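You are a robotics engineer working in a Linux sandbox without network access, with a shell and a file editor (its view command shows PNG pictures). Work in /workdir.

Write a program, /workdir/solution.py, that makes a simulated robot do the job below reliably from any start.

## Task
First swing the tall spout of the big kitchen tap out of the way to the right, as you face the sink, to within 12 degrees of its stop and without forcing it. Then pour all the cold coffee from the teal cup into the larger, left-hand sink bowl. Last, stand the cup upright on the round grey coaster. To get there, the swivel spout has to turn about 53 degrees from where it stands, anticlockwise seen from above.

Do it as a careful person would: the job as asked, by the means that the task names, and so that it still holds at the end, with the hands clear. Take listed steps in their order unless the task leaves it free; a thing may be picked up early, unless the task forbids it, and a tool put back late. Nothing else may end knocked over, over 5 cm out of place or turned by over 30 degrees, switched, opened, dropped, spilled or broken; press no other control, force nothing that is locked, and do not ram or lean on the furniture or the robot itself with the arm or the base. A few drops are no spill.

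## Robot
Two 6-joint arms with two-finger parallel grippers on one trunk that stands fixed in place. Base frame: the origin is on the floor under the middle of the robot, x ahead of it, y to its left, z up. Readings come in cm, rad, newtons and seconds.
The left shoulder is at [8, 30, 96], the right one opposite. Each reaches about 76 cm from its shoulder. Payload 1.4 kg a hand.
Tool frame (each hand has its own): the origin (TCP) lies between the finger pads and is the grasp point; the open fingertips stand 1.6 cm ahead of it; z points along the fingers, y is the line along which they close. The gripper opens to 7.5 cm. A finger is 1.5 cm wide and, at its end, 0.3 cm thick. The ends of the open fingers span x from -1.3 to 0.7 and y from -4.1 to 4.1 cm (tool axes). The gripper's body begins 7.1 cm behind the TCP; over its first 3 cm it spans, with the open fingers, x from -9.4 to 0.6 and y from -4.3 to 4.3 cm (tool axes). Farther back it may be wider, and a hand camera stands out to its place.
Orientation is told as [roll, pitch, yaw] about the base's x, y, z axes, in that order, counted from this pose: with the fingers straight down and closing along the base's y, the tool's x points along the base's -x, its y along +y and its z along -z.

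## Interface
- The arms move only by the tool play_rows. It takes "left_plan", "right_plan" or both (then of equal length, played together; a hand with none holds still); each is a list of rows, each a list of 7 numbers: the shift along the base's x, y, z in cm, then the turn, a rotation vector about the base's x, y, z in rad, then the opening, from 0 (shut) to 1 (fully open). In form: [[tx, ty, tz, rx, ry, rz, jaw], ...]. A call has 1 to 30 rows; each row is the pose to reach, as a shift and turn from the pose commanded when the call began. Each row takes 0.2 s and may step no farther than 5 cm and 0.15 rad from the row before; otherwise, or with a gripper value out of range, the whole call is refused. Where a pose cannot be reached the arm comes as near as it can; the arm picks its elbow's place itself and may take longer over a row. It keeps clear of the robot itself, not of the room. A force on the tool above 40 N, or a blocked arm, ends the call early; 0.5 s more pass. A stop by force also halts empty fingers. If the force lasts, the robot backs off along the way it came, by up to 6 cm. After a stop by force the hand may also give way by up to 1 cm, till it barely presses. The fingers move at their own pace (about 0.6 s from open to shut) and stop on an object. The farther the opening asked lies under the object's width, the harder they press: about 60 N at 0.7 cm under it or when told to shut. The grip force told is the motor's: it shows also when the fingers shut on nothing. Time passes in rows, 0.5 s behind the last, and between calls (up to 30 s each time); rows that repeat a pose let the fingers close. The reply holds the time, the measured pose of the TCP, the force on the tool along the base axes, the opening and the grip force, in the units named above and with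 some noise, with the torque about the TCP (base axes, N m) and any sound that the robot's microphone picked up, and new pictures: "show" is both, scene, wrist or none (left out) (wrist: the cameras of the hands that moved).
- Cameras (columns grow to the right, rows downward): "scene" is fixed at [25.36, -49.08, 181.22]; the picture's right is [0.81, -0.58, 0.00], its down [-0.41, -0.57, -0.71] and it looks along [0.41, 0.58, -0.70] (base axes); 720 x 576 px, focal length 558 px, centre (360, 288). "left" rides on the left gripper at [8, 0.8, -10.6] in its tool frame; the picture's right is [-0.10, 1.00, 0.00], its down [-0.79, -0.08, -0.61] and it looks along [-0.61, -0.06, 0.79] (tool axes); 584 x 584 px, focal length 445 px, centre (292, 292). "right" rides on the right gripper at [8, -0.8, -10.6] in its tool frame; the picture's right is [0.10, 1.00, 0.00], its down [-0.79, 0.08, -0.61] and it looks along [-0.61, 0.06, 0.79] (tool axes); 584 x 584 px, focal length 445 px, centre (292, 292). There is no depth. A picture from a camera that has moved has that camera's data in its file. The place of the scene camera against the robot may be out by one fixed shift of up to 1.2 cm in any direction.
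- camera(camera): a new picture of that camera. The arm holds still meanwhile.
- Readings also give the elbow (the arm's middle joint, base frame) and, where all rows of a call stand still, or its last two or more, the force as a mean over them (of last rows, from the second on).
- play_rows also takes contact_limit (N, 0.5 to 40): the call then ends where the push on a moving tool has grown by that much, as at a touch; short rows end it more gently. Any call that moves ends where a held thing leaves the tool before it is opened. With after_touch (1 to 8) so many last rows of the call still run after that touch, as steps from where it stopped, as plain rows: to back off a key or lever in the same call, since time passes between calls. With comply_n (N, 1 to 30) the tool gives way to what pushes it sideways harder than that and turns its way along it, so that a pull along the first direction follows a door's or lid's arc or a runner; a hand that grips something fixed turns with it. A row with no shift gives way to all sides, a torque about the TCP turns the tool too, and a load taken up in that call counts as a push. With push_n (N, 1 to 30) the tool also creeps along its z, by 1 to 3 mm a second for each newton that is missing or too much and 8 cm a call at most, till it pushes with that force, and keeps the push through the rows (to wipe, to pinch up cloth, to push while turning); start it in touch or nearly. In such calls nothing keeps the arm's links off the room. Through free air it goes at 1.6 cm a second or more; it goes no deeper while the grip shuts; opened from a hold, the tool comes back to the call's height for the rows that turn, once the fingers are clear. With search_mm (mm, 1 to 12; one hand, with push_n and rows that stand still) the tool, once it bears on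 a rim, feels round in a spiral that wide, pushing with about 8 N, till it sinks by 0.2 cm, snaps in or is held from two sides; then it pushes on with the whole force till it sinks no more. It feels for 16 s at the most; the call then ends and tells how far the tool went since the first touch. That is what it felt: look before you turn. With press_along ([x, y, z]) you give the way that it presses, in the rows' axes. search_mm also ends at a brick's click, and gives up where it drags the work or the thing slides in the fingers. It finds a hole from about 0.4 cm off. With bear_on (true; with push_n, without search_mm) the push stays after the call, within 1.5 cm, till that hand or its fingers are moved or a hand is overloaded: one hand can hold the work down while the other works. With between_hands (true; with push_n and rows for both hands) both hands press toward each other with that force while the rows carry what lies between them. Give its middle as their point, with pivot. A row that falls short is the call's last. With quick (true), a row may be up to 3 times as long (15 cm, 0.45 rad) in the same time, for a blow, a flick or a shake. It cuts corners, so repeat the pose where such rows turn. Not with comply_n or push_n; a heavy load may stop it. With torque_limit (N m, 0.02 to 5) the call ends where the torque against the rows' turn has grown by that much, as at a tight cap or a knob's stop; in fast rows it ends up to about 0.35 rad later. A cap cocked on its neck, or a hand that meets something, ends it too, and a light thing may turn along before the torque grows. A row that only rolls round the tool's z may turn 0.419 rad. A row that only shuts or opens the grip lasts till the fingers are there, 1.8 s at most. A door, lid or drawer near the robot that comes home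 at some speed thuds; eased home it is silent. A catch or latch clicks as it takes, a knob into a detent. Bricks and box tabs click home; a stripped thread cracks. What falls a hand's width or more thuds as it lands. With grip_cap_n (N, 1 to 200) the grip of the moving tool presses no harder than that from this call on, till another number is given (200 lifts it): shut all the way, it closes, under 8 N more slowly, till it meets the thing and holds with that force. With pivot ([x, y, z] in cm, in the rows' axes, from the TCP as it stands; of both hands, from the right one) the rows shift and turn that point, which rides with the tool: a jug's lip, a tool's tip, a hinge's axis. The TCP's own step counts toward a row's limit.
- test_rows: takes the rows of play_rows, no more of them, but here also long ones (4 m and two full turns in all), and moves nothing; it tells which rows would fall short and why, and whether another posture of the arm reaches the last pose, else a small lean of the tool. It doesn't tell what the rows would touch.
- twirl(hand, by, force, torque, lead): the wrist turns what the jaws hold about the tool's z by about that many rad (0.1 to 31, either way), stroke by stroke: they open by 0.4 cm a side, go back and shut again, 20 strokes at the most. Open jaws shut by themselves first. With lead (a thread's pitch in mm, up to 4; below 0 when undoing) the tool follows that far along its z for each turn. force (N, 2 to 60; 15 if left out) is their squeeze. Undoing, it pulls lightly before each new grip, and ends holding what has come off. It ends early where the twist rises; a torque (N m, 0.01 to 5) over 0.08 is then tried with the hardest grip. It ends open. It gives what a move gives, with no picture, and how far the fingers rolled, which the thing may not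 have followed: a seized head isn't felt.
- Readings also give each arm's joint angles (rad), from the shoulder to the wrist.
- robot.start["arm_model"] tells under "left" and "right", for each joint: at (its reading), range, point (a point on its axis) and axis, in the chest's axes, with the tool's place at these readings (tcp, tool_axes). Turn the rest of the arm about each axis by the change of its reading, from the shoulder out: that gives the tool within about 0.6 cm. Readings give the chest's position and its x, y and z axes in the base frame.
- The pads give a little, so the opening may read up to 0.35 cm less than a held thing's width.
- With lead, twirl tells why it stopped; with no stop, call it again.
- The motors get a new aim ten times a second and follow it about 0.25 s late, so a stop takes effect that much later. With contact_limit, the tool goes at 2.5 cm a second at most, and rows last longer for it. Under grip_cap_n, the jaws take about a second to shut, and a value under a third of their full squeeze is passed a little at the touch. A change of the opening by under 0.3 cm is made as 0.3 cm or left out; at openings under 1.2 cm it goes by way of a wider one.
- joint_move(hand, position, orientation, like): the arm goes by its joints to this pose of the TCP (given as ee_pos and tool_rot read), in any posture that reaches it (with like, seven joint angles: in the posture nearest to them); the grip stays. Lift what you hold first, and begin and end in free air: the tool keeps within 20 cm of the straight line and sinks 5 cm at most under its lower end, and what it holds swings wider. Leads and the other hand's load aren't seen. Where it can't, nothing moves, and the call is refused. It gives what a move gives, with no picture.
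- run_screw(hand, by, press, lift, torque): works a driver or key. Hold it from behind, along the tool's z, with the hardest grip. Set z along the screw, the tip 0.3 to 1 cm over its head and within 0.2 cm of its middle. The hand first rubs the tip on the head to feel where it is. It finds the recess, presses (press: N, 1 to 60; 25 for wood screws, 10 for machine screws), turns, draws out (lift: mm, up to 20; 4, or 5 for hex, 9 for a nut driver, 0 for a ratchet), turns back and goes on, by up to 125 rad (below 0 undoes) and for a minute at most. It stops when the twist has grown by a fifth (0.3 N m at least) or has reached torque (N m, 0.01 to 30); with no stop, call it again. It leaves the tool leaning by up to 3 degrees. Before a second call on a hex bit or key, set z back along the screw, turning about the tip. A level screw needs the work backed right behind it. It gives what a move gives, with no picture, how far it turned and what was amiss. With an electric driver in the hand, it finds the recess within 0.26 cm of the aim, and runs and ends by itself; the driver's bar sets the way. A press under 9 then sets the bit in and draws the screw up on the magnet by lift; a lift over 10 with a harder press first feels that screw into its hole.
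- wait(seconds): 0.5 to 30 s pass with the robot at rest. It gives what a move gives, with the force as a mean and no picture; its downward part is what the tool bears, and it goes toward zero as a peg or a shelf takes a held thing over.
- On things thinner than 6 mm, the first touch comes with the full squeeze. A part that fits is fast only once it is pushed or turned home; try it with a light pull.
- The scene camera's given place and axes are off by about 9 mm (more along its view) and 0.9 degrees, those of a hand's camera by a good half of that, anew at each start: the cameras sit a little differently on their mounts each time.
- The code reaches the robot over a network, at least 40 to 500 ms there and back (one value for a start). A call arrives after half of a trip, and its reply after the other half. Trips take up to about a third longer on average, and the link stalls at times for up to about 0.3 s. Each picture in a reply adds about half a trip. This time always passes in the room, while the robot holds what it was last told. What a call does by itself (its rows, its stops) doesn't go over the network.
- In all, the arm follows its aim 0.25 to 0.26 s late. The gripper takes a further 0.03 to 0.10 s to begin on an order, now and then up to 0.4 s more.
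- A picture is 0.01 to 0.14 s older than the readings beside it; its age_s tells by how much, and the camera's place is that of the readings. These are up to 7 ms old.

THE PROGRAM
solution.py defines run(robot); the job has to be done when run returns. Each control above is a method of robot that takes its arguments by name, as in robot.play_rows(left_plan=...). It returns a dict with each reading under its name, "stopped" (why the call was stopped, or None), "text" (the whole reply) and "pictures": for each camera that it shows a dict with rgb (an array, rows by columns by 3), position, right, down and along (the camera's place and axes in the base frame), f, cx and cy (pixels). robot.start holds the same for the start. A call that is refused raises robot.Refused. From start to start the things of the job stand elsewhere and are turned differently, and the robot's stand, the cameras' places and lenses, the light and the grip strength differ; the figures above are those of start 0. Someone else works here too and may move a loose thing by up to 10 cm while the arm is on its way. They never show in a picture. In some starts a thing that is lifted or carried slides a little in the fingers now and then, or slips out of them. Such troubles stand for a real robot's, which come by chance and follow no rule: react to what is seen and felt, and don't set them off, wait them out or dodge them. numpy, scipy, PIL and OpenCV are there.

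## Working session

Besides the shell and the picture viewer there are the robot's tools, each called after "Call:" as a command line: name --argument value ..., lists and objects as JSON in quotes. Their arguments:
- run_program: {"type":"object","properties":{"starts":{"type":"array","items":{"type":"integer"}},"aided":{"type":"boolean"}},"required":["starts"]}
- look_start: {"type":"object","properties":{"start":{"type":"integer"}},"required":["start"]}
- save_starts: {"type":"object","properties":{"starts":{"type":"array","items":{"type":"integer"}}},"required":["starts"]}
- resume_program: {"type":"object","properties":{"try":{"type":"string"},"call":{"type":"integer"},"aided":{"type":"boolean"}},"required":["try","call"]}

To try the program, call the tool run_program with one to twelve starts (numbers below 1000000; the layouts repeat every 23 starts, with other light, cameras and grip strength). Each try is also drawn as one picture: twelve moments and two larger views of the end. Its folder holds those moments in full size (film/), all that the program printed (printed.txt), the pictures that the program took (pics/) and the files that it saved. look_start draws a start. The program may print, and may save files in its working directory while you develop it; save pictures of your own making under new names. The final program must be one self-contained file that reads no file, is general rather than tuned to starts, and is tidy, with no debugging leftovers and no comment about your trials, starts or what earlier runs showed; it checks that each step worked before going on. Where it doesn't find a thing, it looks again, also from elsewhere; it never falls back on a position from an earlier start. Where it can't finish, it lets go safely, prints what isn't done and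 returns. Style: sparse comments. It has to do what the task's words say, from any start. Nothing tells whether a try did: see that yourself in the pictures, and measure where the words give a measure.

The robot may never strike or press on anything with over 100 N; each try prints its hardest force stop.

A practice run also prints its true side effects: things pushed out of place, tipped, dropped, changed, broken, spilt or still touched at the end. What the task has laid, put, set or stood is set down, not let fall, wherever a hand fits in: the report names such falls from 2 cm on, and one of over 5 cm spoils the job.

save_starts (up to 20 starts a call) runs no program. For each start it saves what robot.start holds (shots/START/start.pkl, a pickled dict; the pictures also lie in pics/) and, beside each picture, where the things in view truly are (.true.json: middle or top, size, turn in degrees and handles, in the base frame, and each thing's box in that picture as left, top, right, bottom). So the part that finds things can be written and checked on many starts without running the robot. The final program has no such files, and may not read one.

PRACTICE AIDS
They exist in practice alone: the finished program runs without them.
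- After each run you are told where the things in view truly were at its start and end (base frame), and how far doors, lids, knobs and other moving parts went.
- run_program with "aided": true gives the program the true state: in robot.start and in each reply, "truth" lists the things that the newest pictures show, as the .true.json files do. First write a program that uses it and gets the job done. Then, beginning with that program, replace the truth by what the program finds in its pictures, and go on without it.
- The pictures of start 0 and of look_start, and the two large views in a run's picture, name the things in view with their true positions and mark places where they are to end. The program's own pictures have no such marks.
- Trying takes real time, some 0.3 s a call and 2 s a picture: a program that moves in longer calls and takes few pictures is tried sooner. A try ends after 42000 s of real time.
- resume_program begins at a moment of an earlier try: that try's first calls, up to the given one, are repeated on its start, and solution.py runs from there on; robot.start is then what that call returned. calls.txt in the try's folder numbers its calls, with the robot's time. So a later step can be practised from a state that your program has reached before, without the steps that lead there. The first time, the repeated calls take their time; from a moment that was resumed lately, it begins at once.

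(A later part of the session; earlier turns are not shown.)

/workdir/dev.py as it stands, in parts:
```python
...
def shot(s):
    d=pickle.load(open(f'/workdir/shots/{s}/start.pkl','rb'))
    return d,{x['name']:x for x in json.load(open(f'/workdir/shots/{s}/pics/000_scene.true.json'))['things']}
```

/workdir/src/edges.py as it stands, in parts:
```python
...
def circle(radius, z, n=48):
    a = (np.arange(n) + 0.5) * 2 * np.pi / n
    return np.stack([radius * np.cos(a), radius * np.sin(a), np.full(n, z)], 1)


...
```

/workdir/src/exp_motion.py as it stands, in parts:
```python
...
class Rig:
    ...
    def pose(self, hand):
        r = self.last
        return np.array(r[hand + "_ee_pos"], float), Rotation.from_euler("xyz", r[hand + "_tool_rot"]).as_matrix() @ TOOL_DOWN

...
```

View /workdir/v/a.png

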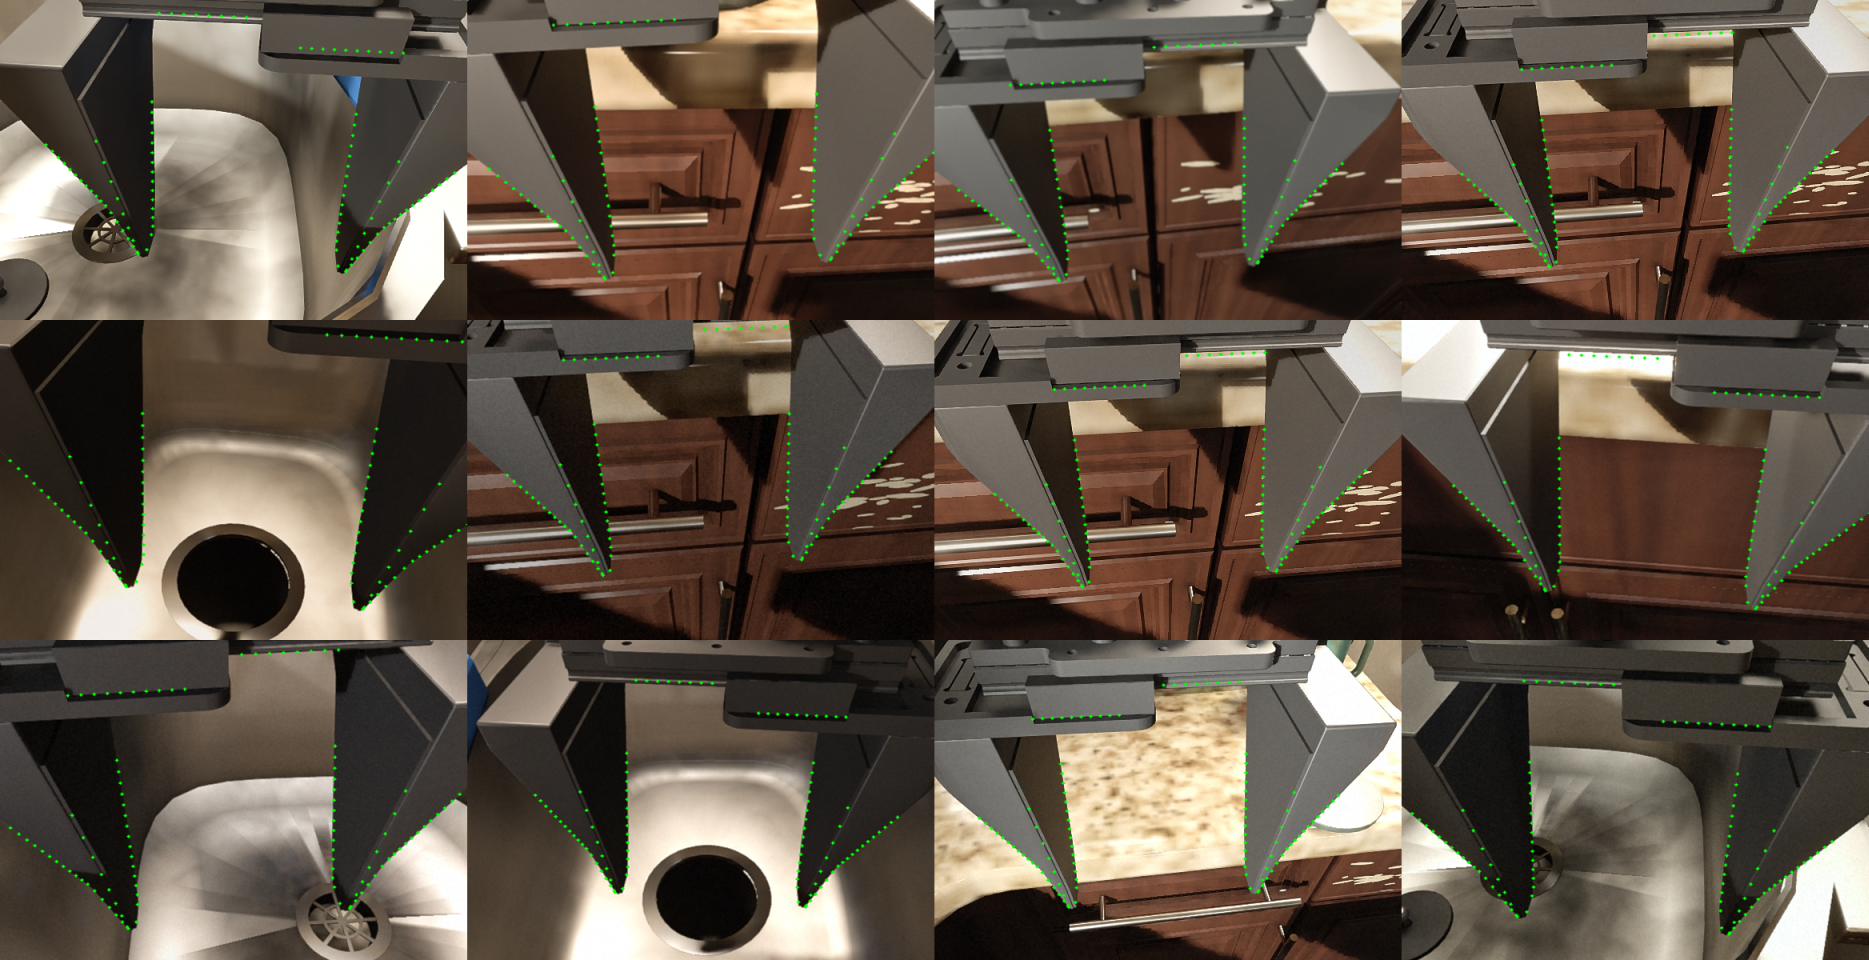

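```bash
cd /workdir && mkdir -p old && mv t?.py old/ && cp src/edges.py old/ && cat > src/a_head.py <<'E'
"""Swing the tap's spout aside, empty the teal cup into the big bowl, stand the cup on the coaster."""
from collections import namedtuple

import cv2
import numpy as np
from scipy.spatial.transform import Rotation

# Lengths in cm, angles in rad, forces in N.
DEG = np.pi / 180
UP = np.array([0.0, 0.0, 1.0])
SIDE = {"left": 1.0, "right": -1.0}

COUNTER = 91.5
SPOUT_REACH, SPOUT_HEAD_RADIUS, SPOUT_GRIP_HEIGHT = 24.5, 1.35, 18.5
BOWL_FROM_TAP = np.array([-28.2, 8.7, 0.0])
CUP_RADIUS, CUP_HEIGHT, CUP_WALL = 3.7, 8.5, 0.4
COASTER_RADIUS, COASTER_HEIGHT = 4.5, 0.6

Pose = namedtuple("Pose", "pos axes")


def turn(vector):
    return Rotation.from_rotvec(np.asarray(vector, float)).as_matrix()


def rotvec(matrix):
    return Rotation.from_matrix(matrix).as_rotvec()


def about(axis, angle):
    return turn(angle * np.eye(3)["xyz".index(axis)])


def heading(angle):
    return np.array([np.cos(angle), np.sin(angle), 0.0])


def bearing(vector):
    return np.arctan2(vector[1], vector[0])


def wrap(angle):
    return (angle + np.pi) % (2 * np.pi) - np.pi


def unit(v):
    return v / (np.linalg.norm(v, axis=-1, keepdims=True) + 1e-9)


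def apart(a, b):
    return np.hypot(a[0] - b[0], a[1] - b[1])
E
cat > src/c_models.py <<'E'


# ---------------------------------------------------------------- shapes

def outline(points, radius=0.0, weight=1.0):
    """Edge rows: point, tangent, signed tube radius, weight."""
    points = np.asarray(points, float)
    rows = np.zeros((len(points), 8))
    rows[:, :3], rows[:, 3:6] = points, unit(np.gradient(points, axis=0))
    rows[:, 6], rows[:, 7] = radius, weight
    return rows


def tube(points, radius, weight=1.0):
    return np.vstack([outline(points, radius, weight), outline(points, -np.asarray(radius), weight)])


def line(a, b, n):
    return np.linspace(a, b, 2 * n + 1)[1::2]


def arc(radius, z, n, middle=0.0, half=np.pi):
    a = line(middle - half, middle + half, n)
    return np.stack([radius * np.cos(a), radius * np.sin(a), np.full(n, z)], 1)


def rounded_box(x0, x1, y0, y1, z, corner, n):
    ring = arc(corner, z, 4 * n)
    ring[:, 0] += np.where(ring[:, 0] > 0, x1 - corner, x0 + corner)
    ring[:, 1] += np.where(ring[:, 1] > 0, y1 - corner, y0 + corner)
    sides = [line(ring[k * n - 1], ring[k * n % (4 * n)], n // 2) for k in range(1, 5)]
    return np.vstack([outline(part) for part in np.split(ring, 4) + sides])


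def moved(rows, pos, axes):
    out = rows.copy()
    out[:, :3], out[:, 3:6] = rows[:, :3] @ axes.T + pos, rows[:, 3:6] @ axes.T
    return out


def tap_edges():
    """The tap over its pivot, with the spout along x."""
    a = line(0, np.pi, 24)
    bow = np.stack([SPOUT_REACH / 2 * (1 - np.cos(a)) - 0.24 * np.sin(a) ** 2, 0 * a, 26.9 + 10.2 * np.sin(a)], 1)
    return np.vstack([tube(line([0, 0, 1.5], [0, 0, 12.3], 8), 1.85), tube(line([0, 0, 13], [0, 0, 27], 10), 0.97),
                      tube(bow, 0.97), tube(line([SPOUT_REACH, 0, 26.5], [SPOUT_REACH, 0, 22.3], 4), 1.05),
                      tube(line([SPOUT_REACH, 0, 22.3], [SPOUT_REACH, 0, 17.1], 8), line(1.13, 1.36, 8), 1.5),
                      outline(arc(1.34, 17.1, 12) + [SPOUT_REACH, 0, 0])])


def sink_edges():
    """Both bowls and the tap's foot, from the tap's pivot; x points to the wall."""
    return np.vstack([rounded_box(-49.5, -6.7, -12.2, 29.7, -4, 12, 10), rounded_box(-49.5, -11.8, -42.7, -14.6, -4, 9, 6),
                      outline(line([-49.8, 20, 0], [-49.8, -33, 0], 16)), outline(line([-58.2, 40, -1], [-58.2, -40, -1], 16)),
                      tube(line([0, 0, 1.5], [0, 0, 12.3], 6), 1.85), tube(line([0, 0, 13], [0, 0, 27], 6), 0.97)])


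def finger_edges(width):
    """Both fingers in the tool frame."""
    rows = []
    for side in (1, -1):
        for a, b, n in (((0.85, 0.14, 1.4), (0.85, 0.64, -1.45), 6), ((0.85, 0.64, -1.45), (0.85, 1.7, -4), 12),
                        ((-0.55, 0, 1.4), (-3.52, 0, -2.8), 14), ((0.85, 0.17, 1.4), (0.85, 0.17, -4.5), 8)):
            rows.append(outline((line(a, b, n) + [0, width / 2, 0]) * [1, side, 1]))
    return np.vstack(rows)


def gripper_hulls(width):
    finger = np.array([[0.9, 0.3, 1.6], [-0.6, 0, 1.6], [0.9, 0.7, -1.4], [0.9, 2.6, -6], [0.9, 0, -7], [-7, 0, -7]])
    finger = finger + [0, width / 2, 0]
    return finger, finger * [1, -1, 1], np.array([[0.9, y, z] for y in (-7, 7) for z in (-6.1, -9.5)])
E
cat > src/d_view.py <<'E'


# ---------------------------------------------------------------- pictures

Shape = namedtuple("Shape", "edges spots tint", defaults=(None, None))
Fit = namedtuple("Fit", "pos yaw skew edges fill")


class View:
    """A picture in which known shapes are sought.

    A placing has seven numbers: position, yaw, and the skew, the small turn about the anchor
    by which the camera truly stands off its given pose.
    """

    def __init__(self, picture, anchor=None, shift=0.0):
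        self.pos = np.array(picture["position"], float) + shift
        self.axes = np.array([picture["right"], picture["down"], picture["along"]], float)
        self.f, self.centre = picture["f"], np.array([picture["cx"], picture["cy"]]) - 0.5
        self.anchor, self.skew = (self.pos, 0.8 * DEG) if anchor is None else (anchor, 3 * DEG)
        r, g, b = cv2.split(np.log(cv2.GaussianBlur(np.asarray(picture["rgb"], np.float32), (0, 0), 0.9) + 25))
        self.colour = np.dstack([(r + g + b) / 3, 1.5 * (r - g), 0.75 * (r + g) - 1.5 * b])
        gx, gy = (cv2.Sobel(self.colour, cv2.CV_32F, *d, scale=0.125) for d in ((1, 0), (0, 1)))
        self.tensor = np.dstack([(gx * gx - gy * gy).sum(2), 2 * (gx * gy).sum(2), (gx * gx + gy * gy).sum(2)])
        self.free = np.ones(r.shape, np.float32)

    def pixels(self, local):
        return self.centre + self.f * local[..., :2] / np.maximum(local[..., 2:], 0.5)

    def project(self, points):
        return self.pixels((points - self.pos) @ self.axes.T)

    def hide(self, points, margin=4):
        hull = cv2.convexHull(self.project(points).clip(-5000, 5000).astype(np.int32))
        cv2.fillConvexPoly(self.free, hull, 0.0)
        cv2.polylines(self.free, [hull], True, 0.0, 2 * margin)

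    def sample(self, image, uv):
        flat = uv.reshape(-1, 2).astype(np.float32)
        rows = np.pad(flat, ((0, -len(flat) % 1024), (0, 0))).reshape(-1, 1024, 2)
        out = cv2.remap(image, rows, None, cv2.INTER_LINEAR).reshape(-1, *image.shape[2:])
        return out[:len(flat)].reshape(uv.shape[:-1] + image.shape[2:])

    def frames(self, placings):
        """Origins and transposed axes of placings, in the camera's frame."""
        seen = self.axes @ turn(-placings[:, 4:])
        origin = (seen @ (placings[:, :3] - self.anchor)[..., None])[..., 0] + self.axes @ (self.anchor - self.pos)
        axes = seen @ turn(placings[:, 3:4] * UP)
        return origin[:, None].astype(np.float32), axes.transpose(0, 2, 1).astype(np.float32)

    def spots(self, points, placings):
        origin, axes = self.frames(placings)
        return self.pixels(points[:, :3].astype(np.float32) @ axes + origin)

    def contour(self, edges, placings):
        """Pixels and pixel normals of the edges, for each placing."""
        origin, axes = self.frames(placings)
        edges = edges.astype(np.float32)
        points, along, radius = edges[:, :3] @ axes + origin, edges[:, 3:6] @ axes, edges[:, 6:7]
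        if radius.any():
            across = np.cross(along, points)
            ratio = np.minimum(radius ** 2 / (across ** 2).sum(-1, keepdims=True), 0.9)
            sideways = np.sign(radius) * np.sqrt(ratio * (1 - ratio))
            points = points + sideways * across - ratio * np.cross(across, along)
        step = unit(along[..., :2] * points[..., 2:] - points[..., :2] * along[..., 2:])
        return self.pixels(points), np.stack([-step[..., 1], step[..., 0]], -1)

    def directions(self, blur):
        field = self.tensor[..., :2] / (self.tensor[..., 2:] + 0.025 ** 2) * self.free[..., None]
        return cv2.GaussianBlur(field, (0, 0), blur) * np.float32(max(1.0, blur / 1.5) ** 0.7)

    def support(self, field, edges, placings):
        """How well the picture's edges run along the given ones, from -1 to 1."""
        uv, n = self.contour(edges, placings)
        seen = self.sample(field, uv)
        fit = seen[..., 0] * (n[..., 0] ** 2 - n[..., 1] ** 2) + 2 * seen[..., 1] * n[..., 0] * n[..., 1]
        return fit @ edges[:, 7] / edges[:, 7].sum()

    def fill(self, tint, spots, placings):
        """How well a tint from -1 to 1 agrees with the signs of the spots' weights."""
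        return self.sample(tint, self.spots(spots, placings)) @ spots[:, 3] / np.abs(spots[:, 3]).sum()

    def slopes(self, edges, placing, sigma):
        """Pixels by which each edge moves across itself for one sigma of each number."""
        uv, n = self.contour(edges, placing + 0.02 * np.vstack([0 * sigma, np.diag(sigma)]))
        return ((uv[1:] - uv[0]) * n[0]).sum(-1).T / 0.02

    def refine(self, edges, placing, guess, sigma):
        for span in (5, 4, 3, 2, 2):
            uv, n = (a[0] for a in self.contour(edges, placing[None]))
            steps = np.linspace(-span, span, 25)
            probes = uv[:, None] + steps[:, None] * n[:, None]
            t = self.sample(self.tensor, probes)
            across = t[..., 0] * (n[:, :1] ** 2 - n[:, 1:] ** 2) + 2 * t[..., 1] * n[:, :1] * n[:, 1:]
            strength = np.sqrt(np.maximum(across, 0)) * self.sample(self.free, probes)
            inner = strength[:, 1:-1]
            peak = inner * (inner >= strength[:, :-2]) * (inner >= strength[:, 2:])
            merit = peak / (peak + 0.04) * np.exp(-(steps[1:-1] / span) ** 2)
            offset, trust = steps[1:-1][merit.argmax(1)], merit.max(1) * edges[:, 7]
            slopes, step = self.slopes(edges, placing, sigma), np.zeros(7)
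            for scale in (span, span / 2, span / 3, span / 3):
                w = 0.5 * trust / (1 + ((slopes @ step - offset) / scale) ** 2) ** 2
                step = np.linalg.solve(slopes.T @ (slopes * w[:, None]) + np.eye(7),
                                       slopes.T @ (w * offset) - (placing - guess) / sigma)
            placing = placing + step * sigma
        return placing

    def locate(self, shape, pos, spread, yaw=0.0, yaw_spread=1e-3, skew=None, tries=4000):
        """The best placing of a shape near a guess: many random ones, of which the best climb uphill."""
        random = np.random.default_rng(0)
        guess = np.r_[pos, yaw, 0, 0, 0]
        sigma = np.r_[spread, yaw_spread, np.ones(3) * (self.skew if skew is None else skew)]
        tint = shape.tint(self) * self.free if shape.tint else None

        def merit(placings, field):
            total = self.support(field, shape.edges, placings) - 0.004 * (((placings - guess) / sigma) ** 2).sum(1)
            return total + self.fill(tint, shape.spots, placings) if shape.tint else total

        pool = guess + sigma * random.standard_normal((tries, 7))
        field = self.directions(4.0)
        merits = np.concatenate([merit(part, field) for part in np.array_split(pool, tries // 1000)])
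        for keep, blur in ((60, 4.0), (50, 3.0), (30, 3.0), (20, 2.0), (12, 2.0), (8, 1.2), (6, 1.2)):
            pool, field = pool[np.argsort(-merits)[:keep]], self.directions(blur)
            slopes = self.slopes(shape.edges, pool[0], sigma) / blur
            shake = np.linalg.cholesky(np.linalg.inv(slopes.T @ slopes / len(slopes) + 4 * np.eye(7)))
            brood = pool[:, None] + sigma * (random.standard_normal((keep, 40, 7)) @ shake.T)
            brood[:, 0] = pool
            merits = merit(brood.reshape(-1, 7), field).reshape(keep, -1)
            pool, merits = brood[np.arange(keep), merits.argmax(1)], merits.max(1)
        pool, field = np.array([self.refine(shape.edges, p, guess, sigma) for p in pool]), self.directions(0.7)
        best = pool[merit(pool, field).argmax()][None]
        fill = self.fill(tint, shape.spots, best)[0] if shape.tint else 0.0
        return Fit(best[0, :3], best[0, 3], best[0, 4:], self.support(field, shape.edges, best)[0], fill)
E
cat > lib.py <<'E'
import glob,pickle,json,os,time,sys
for _f in sorted(glob.glob('/workdir/src/[a-f]_*.py')): exec(compile(open(_f).read(),_f,'exec'))
np.set_printoptions(precision=2,suppress=True,linewidth=170)
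def dots(im,uv,col=(0,255,0),s=1,r=1):
    for p in np.reshape(uv,(-1,2)):
        if np.all(np.abs(p)<5000): cv2.circle(im,tuple(np.round(((p+.5)*s-.5)*16).astype(int)),int(r*16),col,-1,cv2.LINE_AA,4)
def bgr(p,s=1):
    im=p['rgb'][:,:,::-1].copy()
    return cv2.resize(im,None,fx=s,fy=s,interpolation=cv2.INTER_CUBIC) if s!=1 else im
def label(im,t):
    im=np.ascontiguousarray(im);cv2.putText(im,t,(4,16),0,.5,(0,0,0),3);cv2.putText(im,t,(4,16),0,.5,(0,255,255),1);return im
def grid(ims,cols,out,sc=1):
    H=max(i.shape[0] for i in ims);W=max(i.shape[1] for i in ims)
    ims=[cv2.copyMakeBorder(np.ascontiguousarray(i),0,H-i.shape[0],0,W-i.shape[1],0) for i in ims]
    while len(ims)%cols: ims.append(ims[0]*0)
    m=np.vstack([np.hstack(ims[i:i+cols]) for i in range(0,len(ims),cols)])
    cv2.imwrite(out,cv2.resize(m,None,fx=sc,fy=sc,interpolation=cv2.INTER_AREA))
def shot(s):
    d=pickle.load(open(f'/workdir/shots/{s}/start.pkl','rb'))
    return d,{x['name']:x for x in json.load(open(f'/workdir/shots/{s}/pics/000_scene.true.json'))['things']}
def placing(f): return np.r_[f.pos,f.yaw,f.skew][None]
SHOTS=sorted(int(x) for x in os.listdir('/workdir/shots'))
E
mv src/e1.py src/e2.py src/exp_motion.py old/
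cat > t1.py <<'E'
from lib import *
ims=[]
for s in SHOTS:
    d,T=shot(s);p=d['pictures']['scene'];t=time.time();v=View(p)
    f=v.locate(Shape(sink_edges()),[90,0,COUNTER],[15,20,.8],0,4*DEG,tries=12000)
    piv=np.array(T['swivel spout']['pivot'])
    g=v.locate(Shape(tap_edges()),f.pos,[1.5,1.5,.8],np.pi,25*DEG)
    print(s,'sink',f.pos-piv,round(f.yaw/DEG,1),round(f.edges,2),'tap',g.pos-piv,round(g.yaw/DEG,1),round(g.edges,2),round(time.time()-t,1))
    im=bgr(p);dots(im,v.contour(sink_edges(),placing(f))[0]);dots(im,v.contour(tap_edges(),placing(g))[0],(0,0,255));ims.append((f.edges,label(im,str(s))))
ims.sort(key=lambda a:a[0]);grid([i for _,i in ims[:4]+ims[-2:]],3,'v/a.png',.9)
E
python t1.py
```

```text
0 sink [ 2.23 -0.72  0.7 ] 0.5 0.45 tap [ 2.23 -0.52  1.27] 168.8 0.63 0.9
1 sink [-0.25  0.52  0.11] 0.6 0.44 tap [-0.17  0.66  0.06] 168.8 0.63 0.8
2 sink [-1.56  0.99  0.14] 0.5 0.47 tap [-1.01  1.15  0.31] 170.7 0.61 0.7
3 sink [0.48 0.96 0.21] 0.7 0.41 tap [0.85 0.63 0.34] 169.4 0.6 0.7
4 sink [ 0.7  -0.72  0.3 ] 0.1 0.5 tap [ 1.08 -1.27  0.49] 164.8 0.56 0.8
5 sink [-0.3  -2.03 -0.11] -0.3 0.49 tap [-0.83 -1.99  0.12] 168.1 0.62 0.7
6 sink [-0.64 -0.35  0.58] 0.2 0.44 tap [ 0.3  -0.39  0.56] 169.9 0.63 0.8
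7 sink [0.41 3.14 0.04] 0.6 0.49 tap [-0.44  2.49  0.11] 167.8 0.51 0.8
8 sink [0.25 0.37 0.37] 0.5 0.48 tap [0.33 0.11 0.58] 168.5 0.57 0.8
9 sink [-4.68  1.51  0.1 ] -1.8 0.39 tap [-4.8   1.23  0.08] 167.7 0.57 0.8
11 sink [ 2.38 -1.29 -0.02] -2.3 0.41 tap [ 2.34 -1.42  0.  ] 167.9 0.55 0.8
12 sink [-1.7  -0.13 -0.13] -1.5 0.4 tap [-0.91 -0.51 -0.29] 168.1 0.59 0.8
13 sink [-1.03  0.27  0.17] -1.0 0.45 tap [-0.99 -0.02  0.29] 168.5 0.61 0.8
14 sink [-1.84  0.1   0.03] 1.7 0.44 tap [-2.23  0.32  0.12] 169.0 0.6 0.8
15 sink [0.54 1.13 0.01] -0.6 0.4 tap [0.67 1.32 0.04] 168.8 0.67 0.8
16 sink [-0.66  1.38  0.05] 0.2 0.53 tap [-0.58  1.12  0.01] 168.2 0.59 0.8
17 sink [-1.14  2.92  0.08] 0.3 0.37 tap [-0.95  2.66  0.17] 169.2 0.53 0.8
18 sink [ 0.33 -1.9  -0.11] -0.9 0.45 tap [ 0.52 -1.86 -0.14] 167.6 0.55 0.8
19 sink [-0.63  0.    0.47] -0.6 0.46 tap [-0.32 -0.6   0.89] 168.3 0.66 0.8
20 sink [-0.39 -0.88  0.17] 0.1 0.5 tap [-0.23 -0.79  0.37] 168.4 0.56 0.8
21 sink [0.24 0.23 0.41] -0.1 0.46 tap [0.5  0.08 0.8 ] 169.2 0.66 0.8
22 sink [-1.16  0.95  0.08] -0.2 0.47 tap [-0.85  0.86 -0.04] 169.2 0.57 0.8
23 sink [-0.19 -0.71 -0.11] 0.4 0.43 tap [-0.42 -0.59  0.22] 169.2 0.58 0.7
24 sink [-2.01  0.19  0.35] 1.3 0.44 tap [-2.29  0.15  0.68] 169.3 0.55 0.8
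25 sink [-1.42  0.74  0.2 ] 0.8 0.4 tap [-1.13  0.25  0.34] 168.2 0.67 0.8
26 sink [0.73 1.01 0.27] -0.5 0.41 tap [0.87 0.67 0.56] 168.5 0.61 0.7
27 sink [ 0.81 -1.35  0.  ] -1.0 0.52 tap [ 0.85 -1.64 -0.16] 164.4 0.57 0.7
28 sink [2.03 1.66 0.45] 0.1 0.41 tap [0.84 0.17 0.74] 157.8 0.49 0.8
29 sink [-1.61 -0.06  0.5 ] -0.7 0.51 tap [-1.18 -0.15  0.81] 168.3 0.59 0.7
30 sink [-1.44  1.95 -0.4 ] 0.5 0.52 tap [-1.44  1.69 -0.87] 170.0 0.65 0.8
31 sink [2.28 0.2  0.13] -0.3 0.47 tap [ 2.02 -0.4   0.57] 168.1 0.6 0.8
32 sink [-0.91 -1.15  0.08] -1.0 0.43 tap [-1.38 -1.46  0.89] 168.1 0.64 0.8
34 sink [-0.62  2.08  0.14] -1.5 0.43 tap [-0.58  1.94  0.04] 168.3 0.59 0.8
35 sink [ 1.12 -0.23  0.34] -0.1 0.45 tap [ 1.19 -0.07  0.51] 170.1 0.58 0.8
36 sink [-0.26  0.55  0.51] -1.4 0.48 tap [-0.37  0.35  1.12] 169.0 0.58 0.8
37 sink [-1.16 -0.65  0.36] -1.1 0.22 tap [-0.93 -0.05  0.25] 170.4 0.48 0.8
38 sink [-0.54  1.34  0.03] 0.2 0.48 tap [-0.04  1.05 -0.01] 169.7 0.66 0.8
39 sink [-0.33 -0.24  0.27] 0.0 0.41 tap [-0.33 -0.38  0.58] 169.0 0.7 0.8
```

View /workdir/v/a.png

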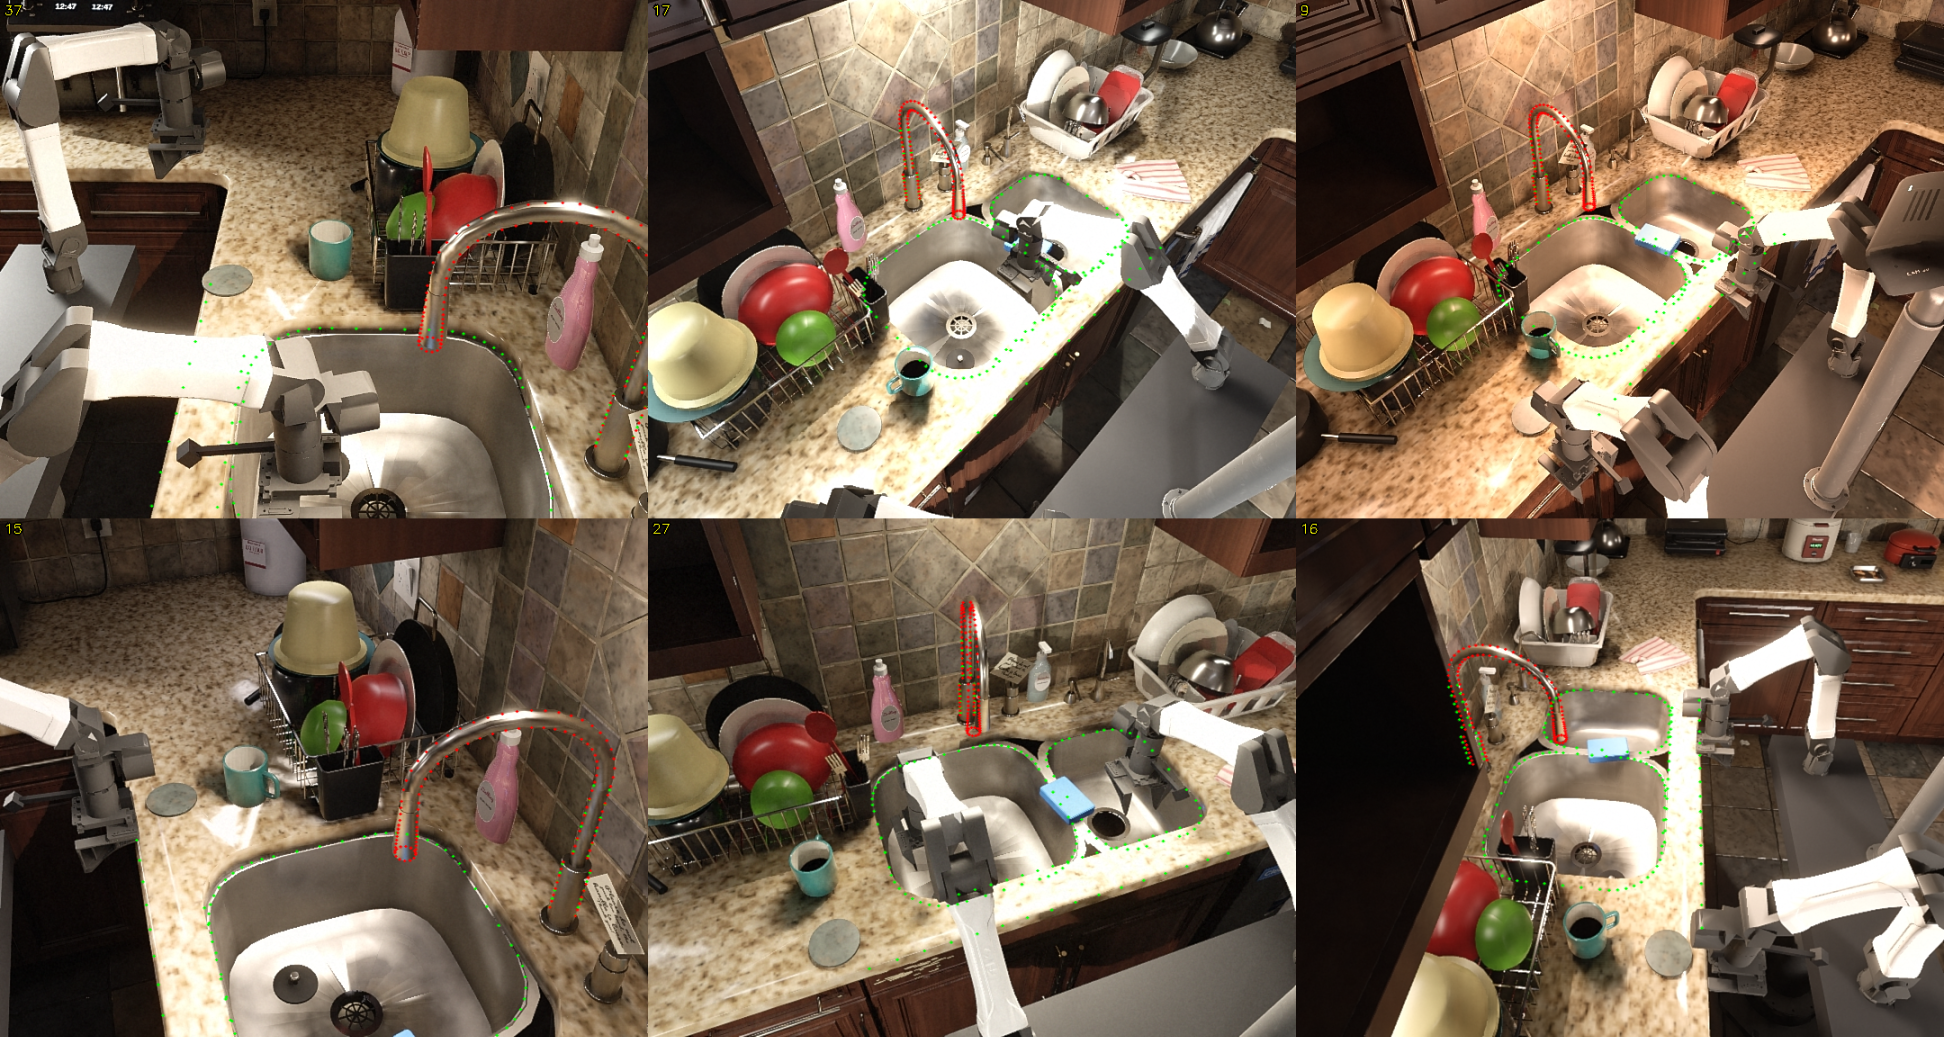

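```bash
cd /workdir && cat > t2.py <<'E'
from lib import *
X=pickle.load(open('camfix.pkl','rb'))
ims=[]
for s in SHOTS:
    d,T=shot(s);p=d['pictures']['scene'];v=View(p)
    x=X[s];R=turn(x[:3]);v.axes=v.axes@R;v.pos=v.pos-R.T@x[3:6]
    c=T['teal coffee cup'];ax=np.array(c['centre'])-1.8*heading(c['yaw']*DEG);ax[2]=COUNTER
    co=np.array(T['slate coaster']['centre']);co[2]=92.1
    b=bearing(v.pos-ax)
    wall=np.vstack([arc(3.7,z,7,b,1) for z in (1.5,3.5,5.5,7)])+ax
    W=v.sample(v.colour,v.project(wall));
    I=v.project(np.vstack([arc(r,0,12) for r in (1,2.3,3.5)])+co);O=v.project(np.vstack([arc(r,-.6,20) for r in (5.6,6.6)])+co)
    g=np.sqrt(v.tensor[...,2])
    print(s,'cup',np.median(W,0),np.percentile(W[:,1],85).round(2),'coaster',np.median(v.sample(v.colour,I),0),'ring',np.median(v.sample(v.colour,O),0),'tex',(100*np.median(v.sample(g,I))).round(1),(100*np.median(v.sample(g,O))).round(1))
    u=v.project((ax+co)/2).astype(int);im=cv2.copyMakeBorder(bgr(p),100,100,100,100,0)[u[1]+20:u[1]+170,u[0]:u[0]+200];ims.append(label(im,str(s)))
grid(ims,8,'v/a.png',1.2)
E
python t2.py
```

```text
0 cup [ 4.8  -0.32  0.08] -0.23 coaster [5.07 0.02 0.21] ring [5.4  0.13 0.32] tex 2.0 3.8
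1 cup [ 4.69 -0.36  0.02] -0.28 coaster [ 5.18 -0.02  0.14] ring [5.45 0.11 0.31] tex 1.5 3.7
2 cup [ 4.67 -0.5  -0.05] -0.34 coaster [5.08 0.02 0.2 ] ring [5.26 0.18 0.46] tex 2.0 5.2
3 cup [ 4.98 -0.61 -0.2 ] -0.2 coaster [5.43 0.03 0.12] ring [5.41 0.15 0.34] tex 0.9 3.9
4 cup [ 4.62 -0.41 -0.11] 0.06 coaster [4.92 0.08 0.19] ring [5.1  0.24 0.46] tex 1.3 3.8
5 cup [ 4.85 -0.21  0.1 ] 0.01 coaster [ 5.09 -0.01  0.1 ] ring [5.39 0.11 0.26] tex 1.7 4.0
6 cup [ 4.81 -0.33  0.02] -0.17 coaster [ 5.21 -0.02  0.12] ring [5.4  0.11 0.27] tex 1.9 5.9
7 cup [ 4.65 -0.29  0.03] 0.06 coaster [5.25 0.06 0.15] ring [5.32 0.16 0.33] tex 1.3 4.7
8 cup [ 4.9  -0.23  0.1 ] 0.15 coaster [5.25 0.09 0.23] ring [5.31 0.2  0.43] tex 1.5 3.9
9 cup [ 4.7  -0.07  0.36] 0.17 coaster [5.46 0.24 0.37] ring [5.3  0.33 0.58] tex 1.8 4.5
11 cup [ 4.87 -0.65 -0.19] -0.34 coaster [5.26 0.07 0.23] ring [5.36 0.18 0.43] tex 1.3 4.1
12 cup [ 4.84 -0.16  0.2 ] 0.08 coaster [4.94 0.07 0.21] ring [5.23 0.23 0.42] tex 2.2 4.5
13 cup [ 4.91 -0.6  -0.16] -0.17 coaster [5.38 0.08 0.18] ring [5.27 0.19 0.41] tex 0.8 3.3
14 cup [ 4.9  -0.23  0.08] -0.09 coaster [ 5.23 -0.07  0.08] ring [5.43 0.08 0.21] tex 1.8 4.2
15 cup [ 4.76 -0.26  0.11] -0.11 coaster [4.99 0.03 0.17] ring [5.27 0.19 0.39] tex 2.0 5.1
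16 cup [ 4.67 -0.32  0.05] 0.1 coaster [5.24 0.08 0.24] ring [5.43 0.19 0.37] tex 1.5 3.9
17 cup [ 4.96 -0.25  0.11] 0.0 coaster [5.4  0.   0.13] ring [5.44 0.15 0.39] tex 1.2 4.7
18 cup [ 4.49 -0.46 -0.09] -0.01 coaster [5.09 0.04 0.14] ring [5.27 0.16 0.34] tex 1.2 3.5
19 cup [ 4.58 -0.29  0.02] -0.0 coaster [ 5.36 -0.02  0.12] ring [5.49 0.09 0.26] tex 1.2 4.2
20 cup [ 4.78 -0.36  0.01] -0.17 coaster [ 5.   -0.03  0.12] ring [5.3  0.12 0.31] tex 1.7 5.5
21 cup [ 4.88 -0.21  0.1 ] 0.05 coaster [5.32 0.02 0.16] ring [5.49 0.12 0.27] tex 0.9 3.7
22 cup [ 4.83 -0.25  0.08] -0.11 coaster [ 5.2  -0.    0.16] ring [5.49 0.08 0.24] tex 1.5 3.2
23 cup [ 4.68 -0.43  0.04] -0.3 coaster [4.96 0.01 0.25] ring [5.34 0.12 0.37] tex 2.4 4.7
24 cup [ 4.63 -0.24  0.13] -0.02 coaster [5.06 0.09 0.23] ring [5.38 0.2  0.37] tex 1.8 3.3
25 cup [ 4.58 -0.34  0.06] -0.09 coaster [5.47 0.01 0.09] ring [5.53 0.09 0.19] tex 1.0 3.1
26 cup [ 4.89 -0.64 -0.25] -0.21 coaster [5.35 0.02 0.08] ring [5.27 0.16 0.35] tex 1.1 4.3
27 cup [ 4.82 -0.46 -0.06] -0.06 coaster [5.12 0.02 0.18] ring [5.28 0.17 0.42] tex 1.4 3.5
28 cup [ 4.52 -0.25  0.14] 0.06 coaster [5.28 0.02 0.17] ring [5.53 0.11 0.27] tex 1.2 3.0
29 cup [ 4.79 -0.1   0.29] 0.0 coaster [5.07 0.09 0.28] ring [5.32 0.21 0.42] tex 2.0 6.9
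30 cup [ 4.6  -0.05  0.34] 0.06 coaster [4.77 0.06 0.27] ring [5.1  0.25 0.51] tex 2.6 5.9
31 cup [ 4.74 -0.11  0.26] -0.01 coaster [4.84 0.03 0.2 ] ring [5.11 0.21 0.44] tex 2.7 5.5
32 cup [ 4.87 -0.15  0.17] 0.03 coaster [4.97 0.02 0.17] ring [5.27 0.18 0.39] tex 1.5 4.0
34 cup [ 4.95 -0.66 -0.21] -0.22 coaster [5.23 0.01 0.15] ring [5.34 0.13 0.33] tex 1.1 3.1
35 cup [ 4.48 -0.24  0.08] 0.07 coaster [5.21 0.04 0.15] ring [5.34 0.14 0.31] tex 1.1 3.5
36 cup [ 4.91 -0.54 -0.11] -0.15 coaster [ 5.14 -0.    0.21] ring [5.3  0.14 0.38] tex 1.6 4.0
37 cup [ 4.8  -0.28  0.16] -0.15 coaster [5.17 0.05 0.23] ring [5.31 0.22 0.38] tex 1.6 4.4
38 cup [ 4.81 -0.54 -0.2 ] -0.21 coaster [ 5.48 -0.02  0.03] ring [5.36 0.1  0.28] tex 1.0 4.9
39 cup [ 4.7  -0.37  0.04] -0.21 coaster [5.07 0.04 0.24] ring [5.3  0.18 0.41] tex 2.4 4.7
```

View /workdir/v/a.png

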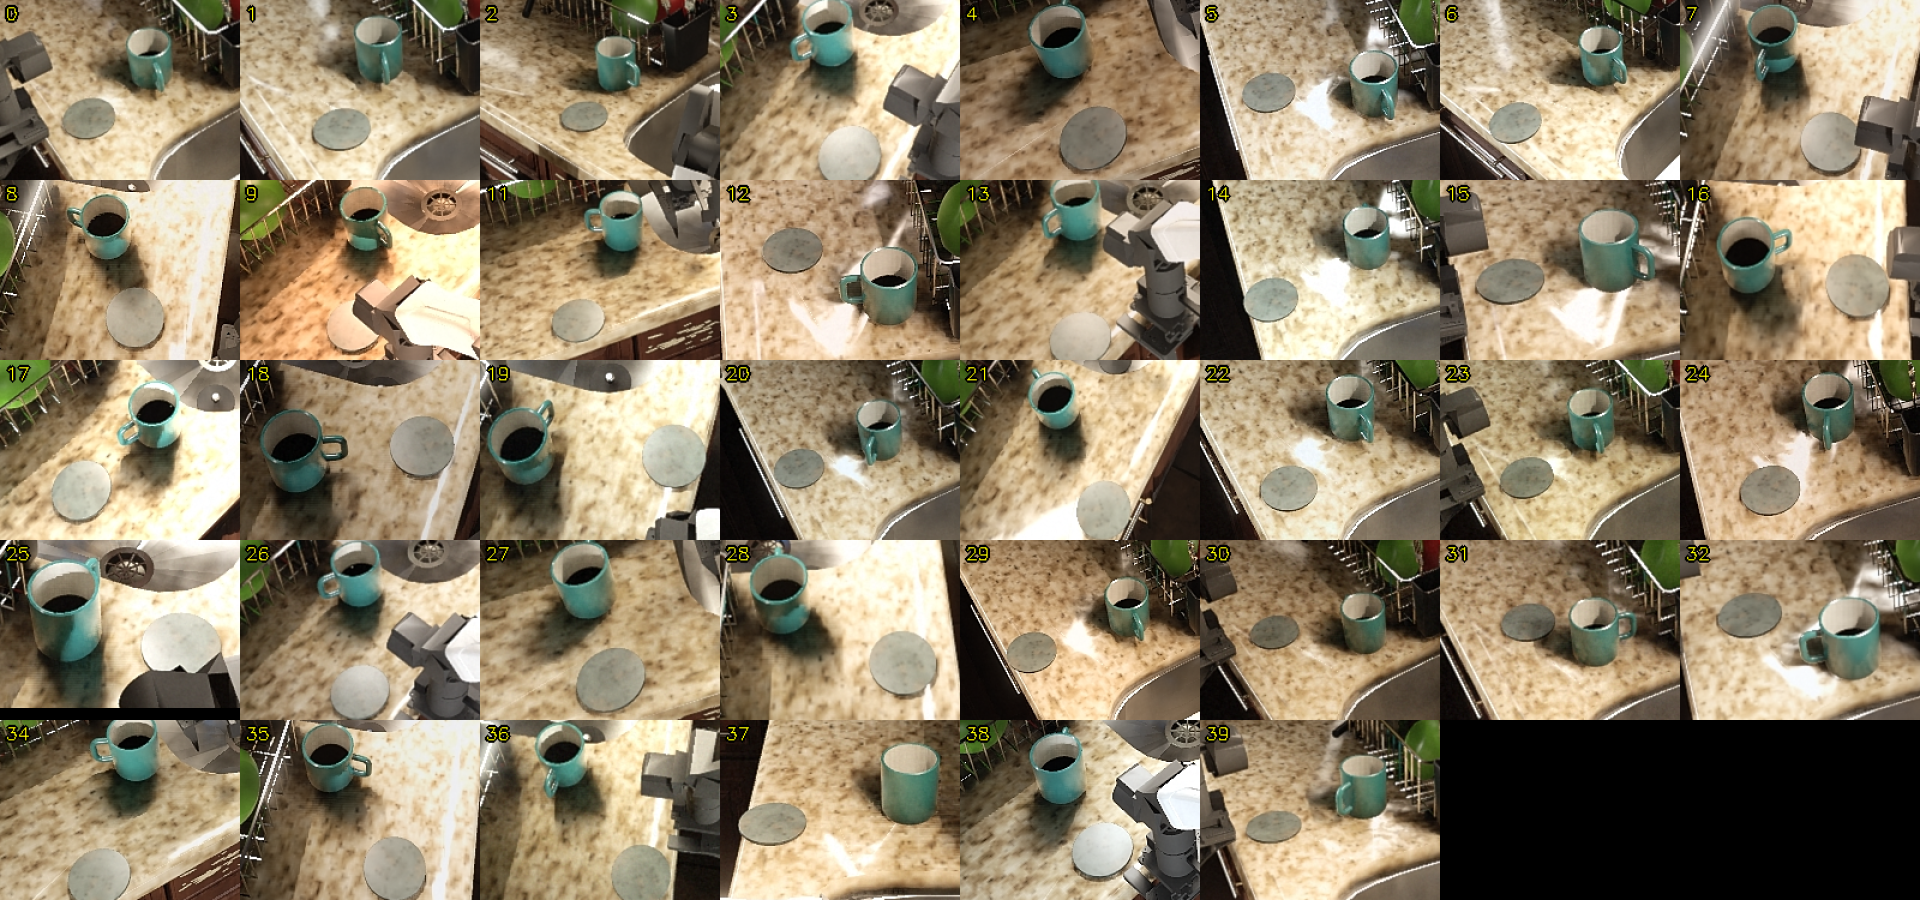

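```bash
cd /workdir && cat > src/e_find.py <<'E'


def teal(view):
    red, yellow = (view.colour[..., k] - np.percentile(view.colour[::4, ::4, k], 60) for k in (1, 2))
    return np.clip(np.minimum.reduce([-red - 0.18, 0.5 * (0.2 - yellow), yellow - 1.3 * red + 0.2]) / 0.1, -1, 1)


def grey(view):
    warmth = view.colour[..., 1] + 0.5 * view.colour[..., 2]
    warmth = warmth - np.percentile(warmth[::4, ::4], 60)
    return np.clip(np.minimum(-warmth - 0.1, warmth + 0.6) / 0.12, -1, 1)


def weighted(points, weight):
    return np.c_[points, np.full(len(points), weight / len(points))]


def cup_shape():
    """A cup over the middle of its foot, seen from x."""
    edges = [outline(arc(CUP_RADIUS, CUP_HEIGHT - 0.1, 28)), outline(arc(CUP_RADIUS - CUP_WALL, CUP_HEIGHT, 28)),
             tube(line([0, 0, 0.8], [0, 0, CUP_HEIGHT], 12), CUP_RADIUS, 1.5), outline(arc(CUP_RADIUS - 0.1, 0.1, 12, 0, 1.1))]
    wall = np.vstack([arc(CUP_RADIUS, z, 7, 0, 1.0) for z in (1.5, 3.5, 5.5, 7.3)])
    beside = np.array([[0, y, z] for y in (-5.5, -4.6, 4.6, 5.5) for z in (1, 3, 5, 7, 9)])
    above = np.array([[x, y, z] for x, z in ((0, CUP_HEIGHT + 0.4), (-CUP_RADIUS, CUP_HEIGHT + 1.2)) for y in (-2, 0, 2)])
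    return Shape(np.vstack(edges), np.vstack([weighted(wall, 1), weighted(beside, -0.5), weighted(above, -0.5)]), teal)


def coaster_shape():
    inside = np.vstack([arc(r, COASTER_HEIGHT, n) for r, n in ((1, 4), (2.5, 10), (3.8, 16))])
    around = np.vstack([arc(r, 0, 20) for r in (5.4, 6.4)])
    edges = [outline(arc(COASTER_RADIUS, COASTER_HEIGHT, 40)), outline(arc(COASTER_RADIUS, 0, 12, 0, 1.2))]
    return Shape(np.vstack(edges), np.vstack([weighted(inside, 1), weighted(around, -1)]), grey)


CUP, COASTER, TAP, SINK = cup_shape(), coaster_shape(), Shape(tap_edges()), Shape(sink_edges())


def find_round(view, shape, guess, spread, tries=4000):
    """A cup or coaster on the counter, sought twice as its outline depends on the side it is seen from."""
    guess = np.r_[guess[:2], COUNTER]
    for reach, n in ((spread, tries), (1.5, 1000)):
        fit = view.locate(shape, guess, [reach, reach, 0.7], bearing(view.pos - guess), tries=n)
        guess = np.r_[fit.pos[:2], COUNTER]
    return fit
E
cat > t3.py <<'E'
from lib import *
ims=[]
for s in SHOTS:
    d,T=shot(s);p=d['pictures']['scene'];t=time.time();v=View(p)
    c=T['teal coffee cup'];ax=np.array(c['centre'])-1.8*heading(c['yaw']*DEG);ax[2]=COUNTER
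    co=np.array(T['slate coaster']['centre']);co[2]=COUNTER
    f=find_round(v,CUP,[50,30],18,8000);g=find_round(v,COASTER,[50,30],18,8000)
    print(s,'cup',f.pos-ax,round(f.edges,2),round(f.fill,2),'coaster',g.pos-co,round(g.edges,2),round(g.fill,2),round(time.time()-t,1))
    im=bgr(p);dots(im,v.contour(CUP.edges,placing(f))[0],(0,0,255));dots(im,v.contour(COASTER.edges,placing(g))[0],(255,0,0));ims.append((min(f.edges+f.fill,g.edges+g.fill),label(im,str(s))))
ims.sort(key=lambda a:a[0]);grid([i for _,i in ims[:6]],3,'v/a.png',.9)
E
python t3.py
```

```text
0 cup [3.13 1.07 0.24] 0.79 0.91 coaster [22.25 12.78 -0.03] 0.69 0.63 0.9
1 cup [-0.55  0.45  0.01] 0.77 0.98 coaster [ 0.77  2.38 -0.15] 0.8 0.64 0.9
2 cup [-0.91  0.54  0.13] 0.74 0.89 coaster [ 1.03  2.03 -0.01] 0.83 0.84 0.9
3 cup [ 0.44 -0.6   0.12] 0.64 0.89 coaster [-0.16 -1.19 -0.04] 0.85 0.8 0.9
4 cup [ 2.79 -0.26  0.07] 0.77 0.9 coaster [ 2.07 -0.58  0.03] 0.86 0.87 0.9
5 cup [-1.22 -3.13  0.2 ] 0.71 0.74 coaster [-0.31  0.05 -0.14] 0.79 0.71 0.9
6 cup [ 0.06 -2.16  0.32] 0.73 0.89 coaster [ 1.68  0.15 -0.13] 0.75 0.72 0.9
7 cup [-0.01 -0.31 -0.17] 0.68 0.81 coaster [ 0.04 -1.01 -0.08] 0.63 0.64 0.9
8 cup [ 0.65 -0.77  0.07] 0.69 0.64 coaster [ 0.72 -1.56 -0.16] 0.79 0.65 0.9
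9 cup [-4.58  0.82  0.  ] 0.64 0.7 coaster [-3.86 -0.07 -0.06] 0.55 0.49 0.9
11 cup [2.3  0.19 0.15] 0.67 0.74 coaster [ 5.26 -0.46 -0.1 ] 0.75 0.72 0.9
12 cup [-1.21  0.69  0.08] 0.66 0.68 coaster [-1.06  1.33 -0.06] 0.84 0.84 0.9
13 cup [ 0.82 -0.32 -0.04] 0.62 0.87 coaster [ 0.73 -0.66 -0.09] 0.75 0.8 0.9
14 cup [-3.16 -0.58  0.08] 0.78 0.91 coaster [-3.37 -1.61  0.05] 0.74 0.63 0.9
15 cup [ 0.97  1.88 -0.07] 0.79 0.86 coaster [ 1.4   2.93 -0.15] 0.82 0.78 0.9
16 cup [-1.26  0.47  0.24] 0.75 0.75 coaster [-0.98 -0.81 -0.22] 0.67 0.54 1.0
17 cup [0.09 1.68 0.25] 0.64 0.73 coaster [ 0.14  1.8  -0.17] 0.84 0.76 0.9
18 cup [ 0.38 -0.36  0.14] 0.7 0.85 coaster [ 1.8  -1.36 -0.2 ] 0.74 0.69 0.9
19 cup [ 1.4  -1.19 -0.03] 0.78 0.75 coaster [24.18  1.37 -0.24] 0.75 0.42 0.9
20 cup [-0.26 -1.36  0.16] 0.73 0.96 coaster [ 0.25 -0.42 -0.09] 0.81 0.64 1.0
21 cup [ 1.85 -1.   -0.01] 0.75 0.77 coaster [ 20.95 -14.51  -0.02] 0.57 0.63 0.9
22 cup [-1.79  1.87  0.1 ] 0.75 0.96 coaster [16.77 18.1  -0.02] 0.47 0.53 0.9
23 cup [-0.87 -1.51  0.05] 0.77 0.95 coaster [ 0.3   0.03 -0.21] 0.77 0.55 0.9
24 cup [-3.2   1.12  0.02] 0.72 0.92 coaster [-2.41  1.61 -0.15] 0.83 0.49 0.9
25 cup [-1.76  0.58  0.23] 0.78 0.86 coaster [32.81  3.45  0.06] 0.48 0.53 0.9
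26 cup [ 2.67 -0.51  0.01] 0.65 0.86 coaster [ 2.69 -1.24 -0.09] 0.84 0.87 0.9
27 cup [ 1.09 -1.42 -0.03] 0.77 0.92 coaster [ 1.07 -1.33 -0.09] 0.84 0.78 0.9
28 cup [ 1.97 -0.66  0.18] 0.76 0.81 coaster [ 1.64 -1.   -0.11] 0.69 0.5 0.9
29 cup [-0.32  1.4   0.21] 0.78 0.94 coaster [-0.02  2.46 -0.06] 0.74 0.61 0.9
30 cup [-2.99  0.28  0.06] 0.74 0.77 coaster [-2.27  2.09 -0.2 ] 0.79 0.85 0.9
31 cup [ 3.19 -0.54  0.23] 0.71 0.76 coaster [ 4.16  1.67 -0.03] 0.75 0.88 0.9
32 cup [-0.19 -1.27  0.01] 0.65 0.63 coaster [-0.1   0.9  -0.15] 0.84 0.77 0.9
34 cup [-1.25  1.56  0.12] 0.75 0.85 coaster [-0.36  0.94 -0.05] 0.7 0.78 0.9
35 cup [ 1.79  1.27 -0.06] 0.73 0.72 coaster [ 1.43  1.5  -0.02] 0.81 0.64 0.9
36 cup [ 1.32 -1.34 -0.03] 0.65 0.87 coaster [ 0.8  -0.43  0.09] 0.7 0.68 0.9
37 cup [-0.95  0.23  0.07] 0.85 0.95 coaster [17.59 17.78 -0.09] 0.66 0.79 0.9
38 cup [ 0.53  0.46 -0.08] 0.72 0.95 coaster [ 0.41 -0.11 -0.12] 0.81 0.77 0.9
39 cup [-0.57  1.03  0.16] 0.72 0.85 coaster [0.2  2.44 0.02] 0.82 0.68 1.0
```

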